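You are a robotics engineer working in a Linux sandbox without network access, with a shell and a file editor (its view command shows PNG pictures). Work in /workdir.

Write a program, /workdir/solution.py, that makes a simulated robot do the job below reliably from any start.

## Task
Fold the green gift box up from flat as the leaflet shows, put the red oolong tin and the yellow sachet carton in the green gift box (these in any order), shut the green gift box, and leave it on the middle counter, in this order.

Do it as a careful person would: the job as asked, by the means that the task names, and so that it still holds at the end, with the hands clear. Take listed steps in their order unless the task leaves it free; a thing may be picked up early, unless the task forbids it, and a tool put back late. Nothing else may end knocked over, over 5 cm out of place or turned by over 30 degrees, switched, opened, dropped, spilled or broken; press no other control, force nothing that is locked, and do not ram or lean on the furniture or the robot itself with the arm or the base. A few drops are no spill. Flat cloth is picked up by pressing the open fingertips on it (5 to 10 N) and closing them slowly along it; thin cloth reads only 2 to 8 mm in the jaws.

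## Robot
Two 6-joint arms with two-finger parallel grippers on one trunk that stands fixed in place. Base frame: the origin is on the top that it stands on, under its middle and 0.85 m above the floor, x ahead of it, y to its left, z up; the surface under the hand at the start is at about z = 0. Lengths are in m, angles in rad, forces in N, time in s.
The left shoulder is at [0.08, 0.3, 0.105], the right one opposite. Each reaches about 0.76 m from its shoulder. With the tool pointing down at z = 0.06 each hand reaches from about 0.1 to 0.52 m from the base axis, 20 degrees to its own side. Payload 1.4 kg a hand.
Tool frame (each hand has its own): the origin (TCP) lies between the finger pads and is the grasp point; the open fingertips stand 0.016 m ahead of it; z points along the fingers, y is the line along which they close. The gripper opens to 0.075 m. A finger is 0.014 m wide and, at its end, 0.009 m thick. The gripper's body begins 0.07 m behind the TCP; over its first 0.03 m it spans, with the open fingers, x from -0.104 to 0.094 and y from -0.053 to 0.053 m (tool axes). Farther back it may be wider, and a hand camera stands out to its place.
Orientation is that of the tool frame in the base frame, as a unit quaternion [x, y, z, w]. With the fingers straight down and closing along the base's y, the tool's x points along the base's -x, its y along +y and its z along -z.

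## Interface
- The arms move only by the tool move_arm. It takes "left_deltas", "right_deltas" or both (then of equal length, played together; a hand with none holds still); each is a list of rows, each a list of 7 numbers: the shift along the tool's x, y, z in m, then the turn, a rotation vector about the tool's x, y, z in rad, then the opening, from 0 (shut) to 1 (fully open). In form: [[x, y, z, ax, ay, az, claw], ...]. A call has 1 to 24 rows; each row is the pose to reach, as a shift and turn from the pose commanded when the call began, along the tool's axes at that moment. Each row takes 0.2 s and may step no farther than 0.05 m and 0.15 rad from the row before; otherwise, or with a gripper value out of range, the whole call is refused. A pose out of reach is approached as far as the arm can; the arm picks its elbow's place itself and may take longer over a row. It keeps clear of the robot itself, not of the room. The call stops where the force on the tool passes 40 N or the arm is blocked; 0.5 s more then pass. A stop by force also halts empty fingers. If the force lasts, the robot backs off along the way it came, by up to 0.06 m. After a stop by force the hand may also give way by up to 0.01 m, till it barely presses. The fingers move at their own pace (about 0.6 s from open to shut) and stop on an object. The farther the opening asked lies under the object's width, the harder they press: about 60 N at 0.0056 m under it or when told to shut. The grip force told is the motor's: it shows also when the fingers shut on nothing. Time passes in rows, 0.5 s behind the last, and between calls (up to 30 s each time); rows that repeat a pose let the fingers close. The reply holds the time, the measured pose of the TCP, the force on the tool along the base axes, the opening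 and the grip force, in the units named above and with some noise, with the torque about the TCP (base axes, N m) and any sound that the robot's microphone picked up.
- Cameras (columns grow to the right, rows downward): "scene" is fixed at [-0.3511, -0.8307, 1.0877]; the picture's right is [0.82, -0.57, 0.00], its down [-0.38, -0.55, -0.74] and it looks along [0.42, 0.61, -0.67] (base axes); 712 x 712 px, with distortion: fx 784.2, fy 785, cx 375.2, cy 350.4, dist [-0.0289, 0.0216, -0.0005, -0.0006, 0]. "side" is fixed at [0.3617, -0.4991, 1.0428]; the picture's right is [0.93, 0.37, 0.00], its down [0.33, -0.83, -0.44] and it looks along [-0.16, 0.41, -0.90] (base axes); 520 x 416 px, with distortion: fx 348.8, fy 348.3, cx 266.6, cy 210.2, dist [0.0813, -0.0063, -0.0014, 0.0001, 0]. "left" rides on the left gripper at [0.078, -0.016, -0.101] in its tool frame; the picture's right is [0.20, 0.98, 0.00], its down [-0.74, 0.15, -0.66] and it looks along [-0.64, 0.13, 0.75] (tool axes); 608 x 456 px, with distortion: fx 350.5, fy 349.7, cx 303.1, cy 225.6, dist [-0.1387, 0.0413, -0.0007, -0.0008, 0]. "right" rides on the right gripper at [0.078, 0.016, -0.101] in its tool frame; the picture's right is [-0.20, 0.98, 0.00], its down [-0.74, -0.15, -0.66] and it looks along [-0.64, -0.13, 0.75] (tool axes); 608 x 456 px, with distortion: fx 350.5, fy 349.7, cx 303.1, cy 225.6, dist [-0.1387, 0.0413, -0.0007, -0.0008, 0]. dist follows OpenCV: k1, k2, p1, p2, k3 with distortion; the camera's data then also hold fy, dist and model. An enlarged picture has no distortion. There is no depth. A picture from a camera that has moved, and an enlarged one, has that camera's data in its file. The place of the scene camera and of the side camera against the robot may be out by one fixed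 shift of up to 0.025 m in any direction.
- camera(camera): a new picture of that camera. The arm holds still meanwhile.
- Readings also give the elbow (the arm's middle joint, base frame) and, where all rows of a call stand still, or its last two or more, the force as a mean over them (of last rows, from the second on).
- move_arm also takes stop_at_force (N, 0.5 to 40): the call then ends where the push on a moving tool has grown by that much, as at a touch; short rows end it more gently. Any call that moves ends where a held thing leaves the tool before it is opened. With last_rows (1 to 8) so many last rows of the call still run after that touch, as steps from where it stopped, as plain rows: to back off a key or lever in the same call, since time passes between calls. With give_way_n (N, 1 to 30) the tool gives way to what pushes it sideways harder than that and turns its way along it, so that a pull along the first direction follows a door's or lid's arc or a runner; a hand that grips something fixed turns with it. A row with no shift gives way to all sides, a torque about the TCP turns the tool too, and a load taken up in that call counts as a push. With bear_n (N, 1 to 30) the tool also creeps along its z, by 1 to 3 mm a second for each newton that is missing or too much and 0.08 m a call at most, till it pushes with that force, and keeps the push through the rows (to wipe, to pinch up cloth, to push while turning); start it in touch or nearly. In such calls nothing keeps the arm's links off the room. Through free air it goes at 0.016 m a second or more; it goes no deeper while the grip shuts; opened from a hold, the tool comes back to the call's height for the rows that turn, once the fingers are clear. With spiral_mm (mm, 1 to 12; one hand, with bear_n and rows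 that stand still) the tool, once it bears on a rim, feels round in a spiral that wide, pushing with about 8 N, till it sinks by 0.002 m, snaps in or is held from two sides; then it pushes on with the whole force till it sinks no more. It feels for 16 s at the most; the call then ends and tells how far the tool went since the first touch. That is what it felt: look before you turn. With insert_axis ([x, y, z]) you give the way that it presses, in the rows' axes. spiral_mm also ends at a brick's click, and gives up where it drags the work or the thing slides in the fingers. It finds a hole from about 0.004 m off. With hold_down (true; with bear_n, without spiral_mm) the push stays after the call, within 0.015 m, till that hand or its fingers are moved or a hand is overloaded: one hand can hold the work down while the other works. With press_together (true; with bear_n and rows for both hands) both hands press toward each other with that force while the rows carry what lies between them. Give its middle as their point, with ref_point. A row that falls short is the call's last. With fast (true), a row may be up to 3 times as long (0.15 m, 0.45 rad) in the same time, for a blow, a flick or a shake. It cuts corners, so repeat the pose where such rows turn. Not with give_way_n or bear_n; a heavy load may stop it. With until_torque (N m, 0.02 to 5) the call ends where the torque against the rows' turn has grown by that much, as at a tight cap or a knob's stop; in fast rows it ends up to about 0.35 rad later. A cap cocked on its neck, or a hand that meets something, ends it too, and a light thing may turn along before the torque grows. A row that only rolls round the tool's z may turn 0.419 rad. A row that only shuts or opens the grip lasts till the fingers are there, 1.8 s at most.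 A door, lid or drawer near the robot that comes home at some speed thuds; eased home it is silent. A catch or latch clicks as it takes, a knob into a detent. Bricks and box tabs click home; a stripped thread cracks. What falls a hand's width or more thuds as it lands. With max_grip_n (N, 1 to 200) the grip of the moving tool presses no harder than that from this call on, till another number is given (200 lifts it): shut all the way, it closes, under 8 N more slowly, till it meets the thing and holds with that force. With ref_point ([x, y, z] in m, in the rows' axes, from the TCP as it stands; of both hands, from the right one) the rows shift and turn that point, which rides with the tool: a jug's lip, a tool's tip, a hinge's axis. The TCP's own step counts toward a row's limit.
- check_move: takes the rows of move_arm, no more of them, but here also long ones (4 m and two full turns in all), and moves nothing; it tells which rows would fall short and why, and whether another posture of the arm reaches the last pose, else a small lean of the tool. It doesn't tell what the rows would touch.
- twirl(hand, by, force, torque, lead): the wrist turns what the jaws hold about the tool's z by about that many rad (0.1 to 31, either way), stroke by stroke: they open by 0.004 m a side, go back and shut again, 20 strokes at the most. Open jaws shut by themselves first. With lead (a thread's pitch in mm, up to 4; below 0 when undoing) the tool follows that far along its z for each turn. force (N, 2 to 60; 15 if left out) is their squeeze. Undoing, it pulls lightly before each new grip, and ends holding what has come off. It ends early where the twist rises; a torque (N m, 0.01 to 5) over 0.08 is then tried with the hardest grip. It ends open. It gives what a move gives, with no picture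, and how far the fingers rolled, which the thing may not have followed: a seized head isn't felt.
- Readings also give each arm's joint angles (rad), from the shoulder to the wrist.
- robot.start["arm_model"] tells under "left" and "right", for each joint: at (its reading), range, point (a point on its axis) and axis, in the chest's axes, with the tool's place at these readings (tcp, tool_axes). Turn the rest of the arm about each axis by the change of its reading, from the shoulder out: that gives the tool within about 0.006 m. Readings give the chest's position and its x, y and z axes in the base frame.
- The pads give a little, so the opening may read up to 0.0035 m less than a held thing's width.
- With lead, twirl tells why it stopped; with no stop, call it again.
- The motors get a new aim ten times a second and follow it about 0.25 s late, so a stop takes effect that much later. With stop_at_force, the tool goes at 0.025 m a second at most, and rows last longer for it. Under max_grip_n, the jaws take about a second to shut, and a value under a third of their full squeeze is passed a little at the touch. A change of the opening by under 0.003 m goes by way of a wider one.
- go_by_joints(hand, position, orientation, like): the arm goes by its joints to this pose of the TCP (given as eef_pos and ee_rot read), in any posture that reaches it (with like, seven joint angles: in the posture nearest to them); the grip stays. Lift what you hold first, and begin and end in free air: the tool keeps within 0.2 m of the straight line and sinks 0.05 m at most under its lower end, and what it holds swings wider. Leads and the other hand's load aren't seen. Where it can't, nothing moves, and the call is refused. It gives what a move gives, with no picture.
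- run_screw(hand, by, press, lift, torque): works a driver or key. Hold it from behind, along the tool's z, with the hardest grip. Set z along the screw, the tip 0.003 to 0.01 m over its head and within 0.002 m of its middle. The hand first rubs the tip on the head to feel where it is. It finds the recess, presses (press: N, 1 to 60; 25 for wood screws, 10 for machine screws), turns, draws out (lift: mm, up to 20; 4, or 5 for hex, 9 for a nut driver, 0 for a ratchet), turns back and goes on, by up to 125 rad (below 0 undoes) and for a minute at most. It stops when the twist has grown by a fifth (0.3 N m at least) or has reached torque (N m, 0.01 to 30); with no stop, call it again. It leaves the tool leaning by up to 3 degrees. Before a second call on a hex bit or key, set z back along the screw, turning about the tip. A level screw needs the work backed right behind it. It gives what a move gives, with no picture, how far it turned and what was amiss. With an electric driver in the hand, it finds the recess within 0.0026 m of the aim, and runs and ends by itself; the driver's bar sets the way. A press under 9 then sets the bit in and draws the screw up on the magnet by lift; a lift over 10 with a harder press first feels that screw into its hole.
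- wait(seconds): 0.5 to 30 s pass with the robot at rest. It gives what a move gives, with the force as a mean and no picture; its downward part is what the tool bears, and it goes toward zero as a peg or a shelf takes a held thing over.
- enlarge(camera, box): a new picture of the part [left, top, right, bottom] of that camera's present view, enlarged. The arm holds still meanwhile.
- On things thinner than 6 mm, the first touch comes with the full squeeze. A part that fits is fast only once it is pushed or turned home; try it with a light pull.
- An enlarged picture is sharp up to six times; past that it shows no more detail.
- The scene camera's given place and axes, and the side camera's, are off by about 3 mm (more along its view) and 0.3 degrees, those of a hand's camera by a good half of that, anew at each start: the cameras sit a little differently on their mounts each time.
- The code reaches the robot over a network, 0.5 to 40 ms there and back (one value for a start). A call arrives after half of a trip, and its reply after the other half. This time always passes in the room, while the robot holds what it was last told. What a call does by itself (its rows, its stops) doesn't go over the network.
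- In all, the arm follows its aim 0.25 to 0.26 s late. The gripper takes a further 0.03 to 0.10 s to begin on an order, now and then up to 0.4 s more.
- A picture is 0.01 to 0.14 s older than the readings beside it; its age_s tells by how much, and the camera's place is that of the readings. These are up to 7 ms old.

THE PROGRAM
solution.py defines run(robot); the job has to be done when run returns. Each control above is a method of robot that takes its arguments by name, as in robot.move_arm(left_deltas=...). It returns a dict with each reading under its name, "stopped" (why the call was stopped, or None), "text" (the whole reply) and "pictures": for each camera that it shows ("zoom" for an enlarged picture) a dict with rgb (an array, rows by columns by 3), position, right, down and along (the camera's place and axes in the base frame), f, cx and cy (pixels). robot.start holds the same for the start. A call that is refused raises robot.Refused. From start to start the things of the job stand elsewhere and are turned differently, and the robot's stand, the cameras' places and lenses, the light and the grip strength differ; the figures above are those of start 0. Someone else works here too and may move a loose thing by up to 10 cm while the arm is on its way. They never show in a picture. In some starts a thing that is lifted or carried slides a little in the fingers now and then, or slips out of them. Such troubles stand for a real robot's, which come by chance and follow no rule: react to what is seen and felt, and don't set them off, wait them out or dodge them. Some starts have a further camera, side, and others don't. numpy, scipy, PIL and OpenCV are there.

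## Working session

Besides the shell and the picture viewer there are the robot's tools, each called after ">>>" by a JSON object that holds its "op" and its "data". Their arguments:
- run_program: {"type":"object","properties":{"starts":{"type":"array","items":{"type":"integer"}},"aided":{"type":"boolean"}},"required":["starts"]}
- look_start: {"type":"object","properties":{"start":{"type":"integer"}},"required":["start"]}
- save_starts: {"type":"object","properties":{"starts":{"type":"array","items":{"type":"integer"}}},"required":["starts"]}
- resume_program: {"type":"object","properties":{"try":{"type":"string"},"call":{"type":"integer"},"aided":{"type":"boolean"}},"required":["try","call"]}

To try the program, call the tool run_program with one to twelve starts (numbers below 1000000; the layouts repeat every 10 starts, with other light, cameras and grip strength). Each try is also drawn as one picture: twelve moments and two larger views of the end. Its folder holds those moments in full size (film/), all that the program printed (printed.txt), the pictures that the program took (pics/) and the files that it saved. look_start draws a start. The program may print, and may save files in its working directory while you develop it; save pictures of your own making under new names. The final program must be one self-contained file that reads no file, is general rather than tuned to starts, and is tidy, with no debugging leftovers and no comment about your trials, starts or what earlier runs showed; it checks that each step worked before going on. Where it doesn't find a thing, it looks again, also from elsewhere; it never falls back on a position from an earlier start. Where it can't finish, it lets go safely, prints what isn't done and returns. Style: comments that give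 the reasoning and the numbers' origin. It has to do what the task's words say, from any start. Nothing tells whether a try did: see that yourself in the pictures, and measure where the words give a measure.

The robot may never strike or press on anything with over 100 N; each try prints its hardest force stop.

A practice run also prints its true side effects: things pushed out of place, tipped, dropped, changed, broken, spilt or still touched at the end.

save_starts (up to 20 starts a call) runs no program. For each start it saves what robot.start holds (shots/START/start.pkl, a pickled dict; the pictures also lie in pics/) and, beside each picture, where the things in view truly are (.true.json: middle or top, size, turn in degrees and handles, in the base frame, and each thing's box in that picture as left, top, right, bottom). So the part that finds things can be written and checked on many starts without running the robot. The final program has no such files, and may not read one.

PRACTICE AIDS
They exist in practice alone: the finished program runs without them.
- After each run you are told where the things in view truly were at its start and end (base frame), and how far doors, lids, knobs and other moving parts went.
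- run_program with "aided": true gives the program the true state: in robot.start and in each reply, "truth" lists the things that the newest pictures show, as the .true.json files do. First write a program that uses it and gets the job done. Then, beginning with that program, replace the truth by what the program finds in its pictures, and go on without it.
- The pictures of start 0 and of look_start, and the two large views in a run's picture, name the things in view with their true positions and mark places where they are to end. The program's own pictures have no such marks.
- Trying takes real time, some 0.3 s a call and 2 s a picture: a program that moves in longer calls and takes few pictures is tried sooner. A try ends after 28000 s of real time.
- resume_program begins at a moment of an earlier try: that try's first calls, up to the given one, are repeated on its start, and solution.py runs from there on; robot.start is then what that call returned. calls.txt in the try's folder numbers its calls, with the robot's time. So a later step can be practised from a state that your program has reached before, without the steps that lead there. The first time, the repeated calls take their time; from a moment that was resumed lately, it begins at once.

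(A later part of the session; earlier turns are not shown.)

```bash
cd /workdir; ls dev; wc -l dev/*.py
```

```text
all.py
b.sh
body1.py
body2.pkl
body2.py
box.py
cal.pkl
cal.py
cal2.py
cal3.py
cal4.py
cal5.py
caldata.pkl
clr.py
des.py
dry.py
e12.py
e13.py
e14.py
e15.py
e16.py
e17.py
e18.py
e19.py
e20.py
e21.py
e22.py
e23.py
e24.py
e25.py
e26.py
e27.py
e28.py
fit0.py
kin.py
last.sh
lib0.py
lib1.py
lib2.py
lib3.py
mont.py
old
prim.py
self2.pkl
t.py
t2.py
undef.py
viz.py
   12 dev/all.py
   24 dev/body1.py
   17 dev/body2.py
  132 dev/box.py
   28 dev/cal.py
   38 dev/cal2.py
   18 dev/cal3.py
   26 dev/cal4.py
   20 dev/cal5.py
   53 dev/clr.py
   38 dev/des.py
   35 dev/dry.py
   11 dev/e12.py
   13 dev/e13.py
   11 dev/e14.py
   15 dev/e15.py
   10 dev/e16.py
   12 dev/e17.py
   13 dev/e18.py
   21 dev/e19.py
   15 dev/e20.py
    4 dev/e21.py
   11 dev/e22.py
    5 dev/e23.py
    3 dev/e24.py
   17 dev/e25.py
   15 dev/e26.py
    4 dev/e27.py
    3 dev/e28.py
   53 dev/fit0.py
   26 dev/kin.py
  109 dev/lib0.py
  116 dev/lib1.py
   71 dev/lib2.py
   88 dev/lib3.py
   17 dev/mont.py
  290 dev/prim.py
    5 dev/t.py
    5 dev/t2.py
    8 dev/undef.py
   28 dev/viz.py
 1440 total
```

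```bash
cd /workdir/dev; cat e28.py; cat b.sh; cat prim.py
```

```text
FROM = ('049_start9', 165)
def job(d):
    topfold(d, 1)
#!/bin/bash
cd /workdir/dev; cat box.py lib1.py lib2.py lib3.py "$@" > ../solution.py; python3 undef.py ../solution.py; mkdir -p /workdir/bak; cp *.py /workdir/bak/
def begin(robot):
    d = Dev(robot); B, _ = d.box(); d.keep['start'] = n = {41: 3, 29: 5, 69: 9}[round(B[1, 3])]
    d.keep['cal'] = pickle.load(open('/workdir/dev/cal.pkl', 'rb'))[n]; return d
def corner(R, w, *dirs):
    "tip corner (tool frame) farthest along the sum of dirs"
    C = np.array([[x, y * (w / 2 + 8), 16] for x in (-7, 7) for y in (-1, 1)]); return C[np.argmax(C @ R.T @ sum(dirs))]
def watch(d, p=(150, 0, 30), size=330):
    d.zoom(apply(d.box()[0], p), size); print('   ', d.angles())
def tips(d, h, B=None): return apply(inv(d.box()[0] if B is None else B) @ true(d, h), TIP)
def rep(d, t, *hs):
    print(d.n, t, *['%s %s e%s r%s F%s w%.0f' % (h[0], tips(d, h), (apply(true(d, h), TIP) - apply(d.keep['aim'][h], TIP)).round(), np.degrees(rv(true(d, h)[:3, :3] @ d.keep['aim'][h][:3, :3].T)).round(), np.round(d.last[h + '_wrist_force']), d.width(h)) for h in hs], d.angles())
def touches(d, Ts, force=8):
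    "how much higher than T the surface is felt"
    move(d, step=3, **{h: [up(3) @ T, up(-5) @ T] for h, T in Ts.items()}); out = {}
    for h, T in Ts.items():
        F = d.last[h + '_wrist_force'][2]; out[h] = apply(true(d, h), TIP)[2] - apply(T, TIP)[2] + .03 * max(F, 0); print(d.n, 'touch', h, '%.1f F%.0f' % (out[h], F))
    return out
def pull(d, to):
    B = d.box()[0]; U = B[:3, 0]; R = tool(lean(U, 9), -U); T = {}
    for h, s in zip(SIDES, (1, -1)):
        T[h] = at(apply(B, [59, s * 142, 0]), R, [7, 0, 16]); travel(d, h, up(15) @ T[h], 0)
    dz = touches(d, T); G = {h: at([52, s * 136, 0], B[:3, :3].T @ R, [7, 0, 16]) for h, s in zip(SIDES, (1, -1))}
    move(d, step=8, rad=.03, hold=2, **{h: [(up(dz[h]) @ T[h], None, NIL), up(dz[h]) @ B @ G[h], up(dz[h]) @ to @ G[h]] for h in SIDES})
    A = {h: true(d, h) for h in SIDES}; move(d, **{h: [pose([3, 0, 3]) @ A[h], pose([3, 0, 50]) @ A[h]] for h in SIDES}); watch(d)
def hold(d, h, p, R, force=25, claw=0):
    "press the fingertips on the card at point p"
    T = at(p, R); T = up(p[2] - apply(T, corner(R, 75 * claw, -Z))[2]) @ T
    travel(d, h, up(12) @ T, claw); dz = touches(d, {h: T})[h]
    move(d, **{h: [(up(dz) @ T, None, -force * Z)]}); rep(d, 'hold', h)
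def leave(d, h, off=(0, 0, 40), claw=None):
    T = true(d, h); move(d, **{h: [(T, claw, NIL), pose(off) @ T]})
END = dict(front=61.1, tuck=53.9, innerL=58.5, innerR=58.5)
def bent(n, th): return {n: th / 2, 'top' + n[-1]: th / 2} if n[:5] == 'inner' else {n: th}
def total(a, n): return a[n] + a.get('top' + n[-1], 0) if n[:5] == 'inner' else a[n]
def arc(n, along, R, drop, th):
    "shut jaws touching panel n (parent flat) from outside at fold angle th (box frame)"
    c, ax, out = HINGE[n]; T = fold(np.eye(4), bent(n, th))[n]; p = apply(T, c + ax * along + out * END[n] - 1.5 * Z)
    return at(p - drop * (Z if th < 90 else T[:3, :3] @ out), R, [0, -8 * np.sign(R[:, 1] @ out), 16])
def lift(d, h, n, along, R, ths, N=7, wait=0, rest=None):
    "raise the free edge of panel n, whose parent lies flat, with the back of the shut jaws"
    B, a = d.box(); c, ax, out = HINGE[n]; t0 = total(a, n); dz = 0; O = B[:3, :3] @ out
    z0 = apply(arc(n, along, R(t0), 0, t0), TIP)[2]; drop = np.clip(z0 - 2, 0, 13)
    def P(th, o=0, z=0): return up(dz + z) @ B @ pose(out * o) @ arc(n, along, R(th), drop, th)
    def F(th): return -O * np.interp(th, [45, 90, 150], [N, 3, 1.5]) + Z * np.interp(th, [90, 150], [0, -3])
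    travel(d, h, P(t0, 8, 18 + drop), 0); B = seen(d, h)
    if drop < 4: dz = touches(d, {h: P(t0, 5, .4)})[h] + .4
    move(d, step=3, **{h: [(P(t0, 5), None, NIL), P(t0, 0), (P(t0), None, F(0))]}); rep(d, 'pre', h)
    move(d, step=1, **{h: [P(t0, 0, 2)]}); t0 += 2
    for th in ths:
        move(d, step=4 if t0 < 45 else 8, **{h: [(P(t), None, F(t)) for t in np.linspace(t0, th, 6)[1:]]}); d.look(h); rep(d, th, h); t0 = th
    if wait: d.call('wait', seconds=wait)
    t0 = max(.55 * (th - 13), 5) if rest is None else rest
    move(d, step=8, **{h: [(P(th - 10), None, F(th) / 2)] + [(P(t, 2), None, NIL) for t in np.linspace(th - 15, t0, 5)] + [P(t0, 10), P(t0, 10, 30)]}); d.look(h); rep(d, 'rest', h)
def earpinch(n, be, r=38, v=98):
    s = 1 if n[-1] == 'L' else -1; t = 1 if n[0] == 'b' else -1; b = np.radians(be)
    return at([t * (51.4 + r), s * v, 1.5], tool(-np.array([t * np.sin(b), s * np.cos(b), 0]), np.array([-t, s, 0.])))
def run(robot):
    import traceback
    d = resume(robot, *FROM) if FROM else begin(robot)
    try: job(d)
    except Exception as e: print('FAILED', repr(e), [(f.name, f.lineno) for f in traceback.extract_tb(e.__traceback__)])
    finally: d.save()
def sweep(d, h, P, ths, F=None, n=5, look=(30, 0, 70), size=380, name=''):
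    for a, b in zip(ths, ths[1:]):
        move(d, step=12, **{h: [(P(t), None, NIL if F is None else F(t)) for t in np.linspace(a, b, n + 1)[1:]]}); d.zoom(apply(d.box()[0], look), size); rep(d, name + str(b), h)
def wingpush(B, th, off=0):
    k = np.interp(th, [60, 110], [0, 1]); R = B[:3, :3] @ ori(270, np.interp(th, [40, 100, 150], [45, 38, 15]), 180)
    return at(apply(fold(B, dict(back=th))['lid'], [170, 122.5 - 20 * k, -off]), R, [7, 0, 16 - 25 * (1 - k)])
SPAN = dict(front=[('front', 0, 61.1)], back=[('back', 0, 61.1), ('lid', 0, 99.6), ('tuck', 0, 53.9)])
for _k in 'LR': SPAN['outer' + _k] = [('outer' + _k, 0, 61), ('top' + _k, 0, 6.7), ('inner' + _k, 0, 58.5)]
def behind(ang, n, along, R, z):
    "shut jaws, tip at height z, touching the chain that begins with panel n from outside (box frame)"
    T = fold(np.eye(4), ang); c, ax, out = HINGE[n]
    P = np.concatenate([apply(T[m], (HINGE[m][0] - 1.5 * Z) + np.linspace(a, b, 60)[:, None] * out) for m, a, b in SPAN[n]])
    tip = c + ax * along; tip[2] = z; N = R[:, 1] * np.sign(R[:, 1] @ out); Q = P + ax * along - tip; s = 0
    for _ in range(4):
        b = -(Q - s * out) @ R[:, 2]; ok = Q[:, 2] > -8 * abs(N[2])
        s = np.max((Q[ok] @ N + np.interp(b[ok], [27, 72], [8, 22])) / (N @ out))
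    return at(tip + s * out, R)
def push(d, h, n, along, R, radius, ths, rest=84, F=1.5):
    B, a = d.box(); t0 = a[n]; c, ax, out = HINGE[n]; O = B[:3, :3] @ out
    def P(th): return B @ behind({**a, n: th}, n, along, R(th), 1.5 + radius(th) * np.sin(np.radians(th)) - 1.5 * np.cos(np.radians(th)))
    def f(th): return F * (-O * np.sin(np.radians(th)) + Z * np.cos(np.radians(th)))
    travel(d, h, pose(O * 12) @ P(t0), 0); sweep(d, h, P, [t0, *ths], f)
    d.call('wait', seconds=6)
    move(d, step=12, **{h: [(P(t), None, NIL) for t in np.linspace(ths[-1], rest, 8)[1:]] + [pose(O * 10) @ P(rest)]}); watch(d, (0, 0, 70), 400)
def against(ang, n, p, R, w=0, side=-1):
    "fingertip at blank point p of panel n, backed off along the normal till the fingers just touch that face (box frame)"
    T = fold(np.eye(4), ang)[n]; H = at(apply(T, [*p, 0 if side < 0 else CARD]), R); F = FINGER[:, :3] + [0, w / 2, 0]; r = np.r_[FINGER[:, 3], FINGER[:, 3]]
    L = apply(inv(T) @ H, np.r_[F, F * [1, -1, 1]]); e = FAR[NAMES.index(n)][np.clip(L[:, 1] + 310, 0, 619).astype(int), np.clip(L[:, 0] + 200, 0, 559).astype(int)]
    depth = (L[:, 2] if side < 0 else CARD - L[:, 2]) + np.sqrt(np.maximum(r * r - e * e, 0))
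    return pose(side * T[:3, 2] * np.max(depth[e < r], initial=0)) @ H
def earpoint(n, r=36, z=22): return (1 if n[0] == 'b' else -1) * (51.4 + z), (1 if n[-1] == 'L' else -1) * (80 + r)
def mirror(s, az, t, cam): return ori(s * az, t, s * cam)
def drag(d, h, to, v=35):
    B, a = d.box(); s = 1 if h == 'left' else -1
    G = at(apply(fold(np.eye(4), a)['front'], [-51.4 - 36, s * v, 1.5]), ori(0, 0, s * 90))
    travel(d, h, up(35) @ B @ G, .4); move(d, step=12, **{h: [B @ G]}); move(d, hold=4, **{h: [(B @ G, 0)]})
    move(d, step=12, rad=.04, hold=2, **{h: [(to @ G, None, -2 * Z)]}); rep(d, 'dragged', h)
    move(d, **{h: [(to @ G, .4, NIL), to @ G, to @ G, up(40) @ to @ G]}); watch(d, (0, 0, 70), 400)
EARS = dict(b=[(300, 48, 180), (315, 48, 180), (330, 48, 180), (345, 48, 180), (345, 48, 180)], f=[(260, 36, 90), (270, 36, 90), (270, 36, 90), (270, 46, 90), (270, 48, 90)])
def ear(d, n, top=148, wait=5):
    s = 1 if n[-1] == 'L' else -1; h = SIDES[s < 0]; B, a = d.box(); K = np.array(EARS[n[0]])
    def P(th): return B @ against({**a, n: th, 'back': 80, 'front': 83}, n, earpoint(n), mirror(s, *[np.interp(th, [0, 45, 90, 120, 150], k) for k in K.T]))
    def F(th): return 2 * fold(B, {**a, n: th})[n][:3, 2]
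    travel(d, h, pose(-5 * F(a[n])) @ P(a[n]), 0)
    for x, y in ((a[n], 90), (90, top)):
        move(d, step=10, **{h: [(P(t), None, F(t)) for t in np.linspace(x, y, 7)]}); d.look(h); rep(d, n + str(y), h)
    d.call('wait', seconds=wait)
    move(d, step=12, **{h: [(P(t), None, NIL) for t in np.linspace(top, 75, 6)] + [pose([0, 40 * s, 30]) @ P(75)]}); watch(d, (0, 0, 50), 380)
def holder(d, h, v=40):
    s = 1 if h == 'left' else -1; B = d.box()[0]; hold(d, h, apply(B, [0, s * v, 3]), B[:3, :3] @ mirror(-s, 75, 22, 270), force=27)
def park(d, h): travel(d, h, at([250, 270 if h == 'left' else -270, 120], ori(0, 0, 180)))
def flaphold(d, h):
    s = 1 if h == 'left' else -1; B = d.box()[0]; hold(d, h, apply(B, [0, s * 112, 3]), B[:3, :3] @ mirror(-s, 75, 30, 270), force=22)
def wallgrip(s, a, v=48, t=25): return at(apply(fold(np.eye(4), a)['front'], [-51.4 - 38, s * v, 1.5]), turn(Y, 0) @ mirror(-s, 90, t, 270))
def wallhold(d, h, force=10):
    s = 1 if h == 'left' else -1; B, a = d.box(); G = B @ wallgrip(s, a)
    travel(d, h, G @ pose([0, 0, -35]), .35); move(d, step=12, **{h: [G]}); move(d, hold=4, **{h: [(G, 0)]}); move(d, **{h: [(G, None, -force * Z)]}); rep(d, 'wall', h)
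def letgo(d, h, claw=.35, back=45):
    A = d.keep['aim'][h]; move(d, **{h: [(A, None, NIL), (A, claw), A, A, A @ pose([0, 0, -back])]})
def earpoint(n, r=40, z=11): return (1 if n[0] == 'b' else -1) * (51.4 + z), (1 if n[-1] == 'L' else -1) * (80 + r)
EARS = dict(b=[(295, 48, 180), (310, 48, 180), (325, 48, 180), (340, 48, 180), (345, 48, 180)], f=[(275, 40, 100), (275, 40, 100), (270, 40, 90), (270, 42, 90), (265, 42, 90)])
def ear(d, n, top=142, wait=5):
    s = 1 if n[-1] == 'L' else -1; h = SIDES[s < 0]; B, a = d.box(); K = np.array(EARS[n[0]])
    def P(th): return B @ against({**a, n: th, 'back': 80, 'front': 83}, n, earpoint(n), mirror(s, *[np.interp(th, [0, 45, 90, 120, 150], k) for k in K.T]))
    def F(th): return 1.5 * fold(B, {**a, n: th})[n][:3, 2]
    travel(d, h, pose(-7 * F(a[n]) + 6 * Z) @ P(a[n]), 0)
    for x, y in ((a[n], 30), (30, 60), (60, 90), (90, top)):
        move(d, step=10, **{h: [(P(t), None, F(t)) for t in np.linspace(x, y, 4)]}); d.look(h); rep(d, n + str(y), h)
    d.call('wait', seconds=wait)
    move(d, step=12, **{h: [(P(t), None, NIL) for t in np.linspace(top, 75, 6)] + [pose([0, 40 * s, 30]) @ P(75)]}); watch(d, (0, 0, 50), 380)
def park(d, h): travel(d, h, at([230, 250 if h == 'left' else -250, 90], ori(0, 0, 150 if h == 'left' else 210)))
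EARS['b'][3:] = [(330, 48, 170), (330, 48, 165)]
def wallhold(d, h, to, force=10):
    s = 1 if h == 'left' else -1; B, a = d.box(); G = B @ wallgrip(s, a, 48, 28)
    travel(d, h, G @ pose([0, 0, -35]), .35); move(d, step=12, **{h: [G]}); move(d, hold=4, **{h: [(G, 0)]})
    G = to @ inv(B) @ G; move(d, step=12, rad=.04, hold=1, **{h: [(G, None, -2 * Z), (G, None, -force * Z)]}); rep(d, 'wall', h); watch(d, (0, 0, 50), 380)
def wallgrip(s, a, v=48, t=28, th=81):
    c, ax, _ = HINGE['front']; return about(c, ax, th - 90) @ at([-51.4, s * v, 39], mirror(-s, 90, t, 270))
def shift(d, h, to, force=10):
    G = to @ inv(d.box()[0]) @ true(d, h); G[2, 3] = d.keep['aim'][h][2, 3]
    move(d, step=12, rad=.04, hold=1, **{h: [(G, None, -2 * Z), (G, None, -force * Z)]}); rep(d, 'shift', h)
def reach(d, h, T, off, claw=None):
    "by way of a pose that stands off, the last bit slowly"
    travel(d, h, pose(off) @ T, claw); move(d, step=6, **{h: [pose(off) @ T, T]})
def ear(d, n, top=128, wait=5):
    s = 1 if n[-1] == 'L' else -1; h = SIDES[s < 0]; B, a = d.box(); K = np.array(EARS[n[0]])
    def P(th): return B @ against({**a, n: th, 'back': 80, 'front': 83}, n, earpoint(n), mirror(s, *[np.interp(th, [0, 45, 90, 120, 150], k) for k in K.T]))
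    def F(th): return 1.5 * fold(B, {**a, n: th})[n][:3, 2]
    reach(d, h, pose(-6 * F(a[n]) + 3 * Z) @ P(a[n]), [0, 10 * s, 18], 0)
    for x, y in ((a[n], 60), (60, top)):
        move(d, step=10, **{h: [(P(t), None, F(t)) for t in np.linspace(x, y, 7)]}); d.look(h); rep(d, n + str(y), h)
    d.call('wait', seconds=wait)
    move(d, step=12, **{h: [(P(t), None, NIL) for t in np.linspace(top, 75, 6)] + [pose([0, 40 * s, 30]) @ P(75)]}); watch(d, (0, 0, 50), 380)
def RI(s): return lambda th: turn(Y, -np.interp(th, [45, 100], [0, 24])) @ tool(lean(-s * Y, np.interp(th, [45, 90, 144, 180], [-3, 0, 12, 8])), -X)
def RO(s): return lambda th: turn(Y, -np.interp(th, [0, 20, 50], [12, 22, 30])) @ tool(lean(-s * Y, np.interp(th, [45, 90], [-3, 15])), -X)
def jaw(s, p, tilt, w, fwd=30):
    "outer finger's pad edge at p"
    R = turn(X, -s * tilt) @ ori(0, fwd, 180); return at(p, R, [0, s * w / 2, 16])
def straddle(s, th, tilt, w, depth, u=-3):
    c, ax, out = HINGE['outer' + 'LR'[s < 0]]
    return jaw(s, apply(about(c, ax, th), [u, s * (83.3 + 61 - depth), 0]), tilt, w), w / 75
def floorhold(d, h):
    s = 1 if h == 'left' else -1; B = d.box()[0]; hold(d, h, apply(B, [0, s * 42, 3]), B[:3, :3] @ mirror(-s, 80, 23, 270), force=27)
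def crease(d, s):
    k = 'LR'[s < 0]; h = SIDES[s < 0]
    lift(d, h, 'inner' + k, -25 * s, RI(s), (45,), N=8)
    lift(d, h, 'inner' + k, -25 * s, RI(s), (45, 90, 140, 178), N=6, wait=4, rest=95)
    END['outer' + k] = 66.3; lift(d, h, 'outer' + k, -15 * s, RO(s), (20, 45), N=8)
    END['outer' + k] = 62.5; lift(d, h, 'outer' + k, -15 * s, RO(s), (45, 85), N=6); watch(d, (0, 0, 50), 380)
def roll(d, s, free):
    k = 'LR'[s < 0]; h = SIDES[s < 0]; B, a = d.box()
    def W(*x, F=0): T, c = straddle(s, *x); return B @ T, c, -s * F * B[:3, 1]
    t0 = a['outer' + k] - 10; T, c, _ = W(t0, 48, 54, -18); reach(d, h, T, [0, 8 * s, 8], c); move(d, step=8, **{h: [W(t0, 48, 54, 12)]}); rep(d, 'in', h)
    for ws in ([W(t, 45, 52, 14, F=2) for t in (55, 65, 75)], [W(90, 45, 52, 16, F=2)], [W(90, 20, 48, 20, F=2)], None, [W(90, 0, 42, 25, F=1)], [W(90, 0, 33, 30), W(90, 0, 25, 34)], [W(90, 0, 15, 38)], [(W(90, 0, 10, 38)[0], 0)]):
        if ws is None: free(); continue
        move(d, step=6, hold=2, **{h: ws}); d.look(h); rep(d, 'roll', h)
    watch(d, (0, 0, 50), 380)
EARS = dict(b=[(308, 45, 220), (308, 45, 218), (305, 45, 218), (300, 46, 222), (300, 46, 225)], f=[(325, 35, 205), (320, 35, 220), (310, 35, 225), (300, 35, 232), (290, 35, 235)])
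def floorhold(d, h):
    s = 1 if h == 'left' else -1; B = d.box()[0]; hold(d, h, apply(B, [-3, s * 50, 3]), B[:3, :3] @ mirror(-s, 80, 36, 280), force=28)
def sideway(d, s, a):
    "pose of the shut jaws on the inner wall, r from its crease, for outer wall angle th, top ph and inner ps"
    k = 'LR'[s < 0]
    def P(th, ph, ps, r):
        R = mirror(s, np.interp(th, [0, 30, 90], [265, 290, 310]), np.interp(th, [0, 30], [38, 32]), 180)
        A = {'outer' + k: th, 'top' + k: ph, 'inner' + k: ps}
        return against(A, 'inner' + k, (-3, s * (151 + r)), R), fold(np.eye(4), A)['inner' + k][:3, 2]
    return P
def roll2(d, s, free):
    k = 'LR'[s < 0]; h = SIDES[s < 0]; B, a = d.box()
    def W(*x, F=0): T, c = straddle(s, *x); return B @ T, c, -s * F * B[:3, 1]
    t0 = a['outer' + k] - 10; T, c, _ = W(t0, 48, 54, -18); reach(d, h, T, [0, 8 * s, 8], c); move(d, step=8, **{h: [W(t0, 48, 54, 12)]}); rep(d, 'in', h)
    move(d, step=6, hold=1, **{h: [W(t, 45, 52, 14, F=2) for t in (55, 65, 75)] + [W(90, 45, 48, 16, F=1), W(90, 35, 38, 14, F=1)]}); d.look(h); rep(d, 'up', h)
    move(d, step=6, hold=2, **{h: [W(90, 20, 36, 24)]}); d.look(h); rep(d, 'w36', h)
    free()
    for x in ((8, 30, 32), (0, 20, 38), (0, 12, 42), (0, 8, 46)):
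        move(d, step=6, hold=3, **{h: [W(90, *x)]}); d.look(h); rep(d, 'roll g%.0f' % d.last[h + '_finger_force'], h)
    G = W(90, 0, 9, 46)[0]
    move(d, hold=5, **{h: [(G, .3)]}); rep(d, 'loose', h)
    move(d, hold=1, **{h: [(up(60) @ G, .6)]}); d.call('wait', seconds=3); d.look(h); rep(d, 'away', h); watch(d, (0, 0, 50), 380)
def against(ang, n, p, R, w=0, side=-1, anchor=TIP):
    "fingertip at blank point p of panel n, backed off along the normal till the fingers just touch that face (box frame)"
    T = fold(np.eye(4), ang)[n]; H = at(apply(T, [*p, 0 if side < 0 else CARD]), R, anchor); F = FINGER[:, :3] + [0, w / 2, 0]; r = np.r_[FINGER[:, 3], FINGER[:, 3]]
    L = apply(inv(T) @ H, np.r_[F, F * [1, -1, 1]]); e = FAR[NAMES.index(n)][np.clip(L[:, 1] + 310, 0, 619).astype(int), np.clip(L[:, 0] + 200, 0, 559).astype(int)]
    depth = (L[:, 2] if side < 0 else CARD - L[:, 2]) + np.sqrt(np.maximum(r * r - e * e, 0))
    return pose(side * T[:3, 2] * np.max(depth[e < r], initial=0)) @ H
def over(s, th, ps, r, tilt, fwd, u, w=42):
    k = 'LR'[s < 0]; A = {'outer' + k: th, 'top' + k: 10, 'inner' + k: ps}; R = turn(X, -s * tilt) @ ori(0, fwd, 180)
    return against(A, 'inner' + k, (u, s * (151 + r)), R, w, anchor=[0, -s * (w / 2 + 4), 16]), fold(np.eye(4), A)['inner' + k][:3, 2]
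OVER = [(0, 62, 36, 3, 12, -20), (0, 68, 28, 6, 14, -20), (10, 68, 28, 7, 17, -17), (25, 68, 28, 9, 22, -13), (45, 68, 28, 12, 28, -8), (65, 68, 28, 16, 30, -3), (88, 68, 29, 22, 30, 0), (90, 82, 30, 25, 32, 2)]
def side(d, s, free):
    k = 'LR'[s < 0]; h = SIDES[s < 0]; n = 'inner' + k; B, a = d.box(); w = 42; O = s * B[:3, 1]; t0 = total(a, n)
    def R(th): return turn(Y, -np.interp(th, [30, 65], [0, 12])) @ tool(lean(-s * Y, -3), -X)
    drop = np.clip(apply(arc(n, -25 * s, R(t0), 0, t0), TIP)[2] - 2, 0, 13)
    def P(th, o=0, z=0): return up(z) @ B @ pose([0, s * o, 0]) @ arc(n, -25 * s, R(th), drop, th) @ pose([0, s * w / 2, 0])
    travel(d, h, P(t0, 8, 18 + drop), w / 75)
    move(d, step=3, **{h: [P(t0, 5), P(t0), (P(t0), None, -5 * O)]}); rep(d, 'pre', h)
    move(d, step=5, **{h: [(P(t), None, -np.interp(t, [25, 50], [5, 1.5]) * O) for t in np.linspace(t0, 55, 6)[1:]]}); d.look(h); rep(d, 'p2', h)
    def V(x): T, m = over(s, *x); return B @ T, None, 1.2 * B[:3, :3] @ m
    for xs in (OVER[:2], OVER[2:4], OVER[4:6], OVER[6:]):
        move(d, step=7, **{h: [V(x) for x in xs]}); d.look(h); rep(d, 'over', h)
    def W(tilt, w, depth, u, fwd, F=0):
        return B @ jaw(s, [u, s * 84.8, 62.5 - depth], tilt, w, fwd), w / 75, -F * Z
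    move(d, step=6, hold=1, **{h: [W(22, 36, 20, 8, 33)]}); rep(d, 'w36', h)
    free()
    for x in ((10, 30, 28, 18, 36), (0, 24, 34, 26, 38), (0, 24, 40, 28, 38), (0, 24, 45, 28, 38), (0, 24, 50, 28, 38), (0, 24, 54, 28, 38)):
        move(d, step=5, hold=2, **{h: [W(*x)]}); rep(d, 'down g%.0f' % d.last[h + '_finger_force'], h)
        if d.last[h + '_wrist_force'][2] > 22: break
    d.look(h); z = x[2]
    for w, dz in ((18, 2), (13, 4), (9, 6), (5, 6)):
        move(d, step=3, hold=3, **{h: [W(0, w, z + dz, 28, 38)]}); d.look(h); rep(d, 'shut g%.0f' % d.last[h + '_finger_force'], h)
    G = W(0, 9, z, 28, 38)[0]
    move(d, hold=4, **{h: [(G, .3)]}); rep(d, 'loose', h)
    move(d, hold=1, **{h: [(pose([-15, 0, 65]) @ G, .4)]}); d.call('wait', seconds=3); d.look(h); rep(d, 'away', h); watch(d, (0, 0, 50), 380)
def over(s, th, ph, ps, r, tilt, fwd, u, w):
    k = 'LR'[s < 0]; A = {'outer' + k: th, 'top' + k: ph, 'inner' + k: ps}; R = turn(X, -s * tilt) @ ori(0, fwd, 180)
    return against(A, 'inner' + k, (u, s * (151 + r)), R, w, anchor=[0, -s * (w / 2 + 4), 16]), w / 75, fold(np.eye(4), A)['inner' + k][:3, 2]
OVER = [(10, 7, 52, 33, 36, 3, -3, 0), (25, 8, 58, 30, 32, 10, -3, 0), (45, 8, 62, 28, 28, 22, 6, 30), (65, 8, 64, 28, 25, 32, 15, 42), (88, 9, 68, 29, 24, 36, 22, 42), (90, 10, 82, 30, 25, 38, 24, 42)]
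def side(d, s, free):
    k = 'LR'[s < 0]; h = SIDES[s < 0]; n = 'inner' + k; B, a = d.box()
    def V(x): T, c, m = over(s, *x); return B @ T, c, 1.2 * B[:3, :3] @ m
    x0 = (0, a['top' + k], a[n], 36, 38, -3, -3, 0); reach(d, h, pose([0, 5 * s, 1]) @ V(x0)[0], [0, 15 * s, 25], 0); rep(d, 'under', h)
    for xs in ([x0] + OVER[:2], OVER[2:4], OVER[4:]):
        move(d, step=7, **{h: [V(x) for x in xs]}); d.look(h); rep(d, 'over', h)
    def W(tilt, w, depth, u, fwd, F=0):
        return d.box()[0] @ jaw(s, [u, s * 84.8, 62.5 - depth], tilt, w, fwd), w / 75, -F * Z
    def go(*x, hold=2):
        for _ in range(3):
            if 'left the tool' not in (move(d, step=5, hold=hold, **{h: [W(*x)]})['stopped'] or ''): break
        rep(d, '%s g%.0f' % (x, d.last[h + '_finger_force']), h)
    go(22, 36, 18, 24, 38); free()
    for x in ((10, 32, 26, 28, 44), (0, 26, 34, 30, 50), (0, 24, 42, 30, 50, 8), (0, 24, 45, 30, 50, 18), (0, 24, 47, 30, 50, 27)): go(*x)
    d.look(h); watch(d, (0, 80, 50), 200)
    for w in (18, 13, 9, 5): go(0, w, 48, 30, 50, 27, hold=3)
    d.look(h); d.call('wait', seconds=3); go(0, 30, 48, 30, 50, 20); go(0, 45, 38, 30, 50); G = W(20, 60, 10, 10, 40)[0]
    move(d, step=10, hold=1, **{h: [(G, .8), (pose([-5, 0, 30]) @ G, .8)]}); d.call('wait', seconds=3); d.look(h); rep(d, 'away', h); watch(d, (0, 0, 50), 380)
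def again(d, **kw):
    for _ in range(6):
        r = move(d, **kw)
        if 'left the tool' not in (r['stopped'] or ''): break
        kw.update({h: kw[h][-1:] for h in SIDES if h in kw})
    return r
def held(s, th, x, tilt, fwd=12, u=-4):
    "shut jaws, tip x along the tool's axis short of the top crease"
    c, ax, _ = HINGE['outer' + 'LR'[s < 0]]; R = turn(X, -s * tilt) @ ori(0, fwd, 180)
    return at(apply(about(c, ax, th), [u, s * 144.3, 1.5]) - x * turn(X, -s * tilt) @ -Z, R)
def topfold(d, s, TH=80):
    k = 'LR'[s < 0]; h = SIDES[s < 0]; n = 'inner' + k; B, a = d.box(); O = s * B[:3, 1]; t0 = total(a, n)
    def end(th): return apply(fold(np.eye(4), {n: th - min(th / 4, 11), 'top' + k: min(th / 4, 11)})[n], [-22, s * 209.5, 0])
    drop = np.clip(end(t0)[2] - 2.5, 0, 13)
    def P(th, o=0, z=0, F=0):
        p = end(th) + [0, s * o, z - drop]; w = np.clip(abs(p[1]) - 136, 18, 75)
        return B @ jaw(s, p, 3, w, np.interp(th, [35, 88], [0, 12])), w / 75, -F * O
    T, c, _ = P(t0, 7); reach(d, h, T, [0, 0, 22], c); move(d, step=3, **{h: [P(t0), P(t0, F=5)]}); rep(d, 'pre', h)
    move(d, step=5, **{h: [P(t, F=np.interp(t, [25, 60, 88], [5, 2.5, 1])) for t in np.linspace(t0, 88, 9)[1:]]}); d.look(h); rep(d, 'p2', h)
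    G = B @ at([-10, s * 151, 33], ori(0, 12, 180)); move(d, step=6, **{h: [(G, .2, NIL)]}); again(d, hold=3, **{h: [(G, 0)]}); rep(d, 'pinch', h)
    def U(th):
        T = held(s, th, 0, (90 - TH) * th / TH, u=-10 + 6 * th / TH); o = turn(X, s * th) @ [0, s * 6.7, 0]
        return B @ pose(o - 31 * turn(X, -s * (90 - TH) * th / TH) @ -Z) @ T
    again(d, step=7, hold=2, **{h: [(U(t), None, 1.5 * B[:3, :3] @ turn(X, s * t) @ Z) for t in np.linspace(0, TH, 9)[1:]]}); d.look(h); rep(d, 'up', h)
    G = B @ held(s, TH, -1, 90 - TH)
    move(d, step=6, **{h: [(U(TH), 10 / 75), U(TH), G]}); rep(d, 'deep', h); again(d, hold=4, **{h: [(G, 0, NIL)]}); d.look(h); rep(d, 'pinch2', h)
    def V(th, F=0): return B @ held(s, th, 0, np.interp(th, [8, 30, TH], [-18, -5, 90 - TH])), None, -F * B[:3, :3] @ turn(X, s * th) @ Z
    for ts in ((70, 60, 50), (40, 30), (20, 8)):
        again(d, step=6, hold=1, **{h: [V(t, 2.5) for t in ts]}); d.look(h); rep(d, 'fold%d' % ts[-1], h)
    d.call('wait', seconds=5)
    again(d, step=8, **{h: [V(t) for t in (20, 30, 40, 50)]}); G = V(50)[0]
    move(d, step=8, **{h: [(G, .1), (pose([0, -15 * s, 10]) @ G, .6), (pose([0, -25 * s, 65]) @ G, .9)]}); d.look(h); rep(d, 'rest', h); watch(d, (0, 80, 50), 250)
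```

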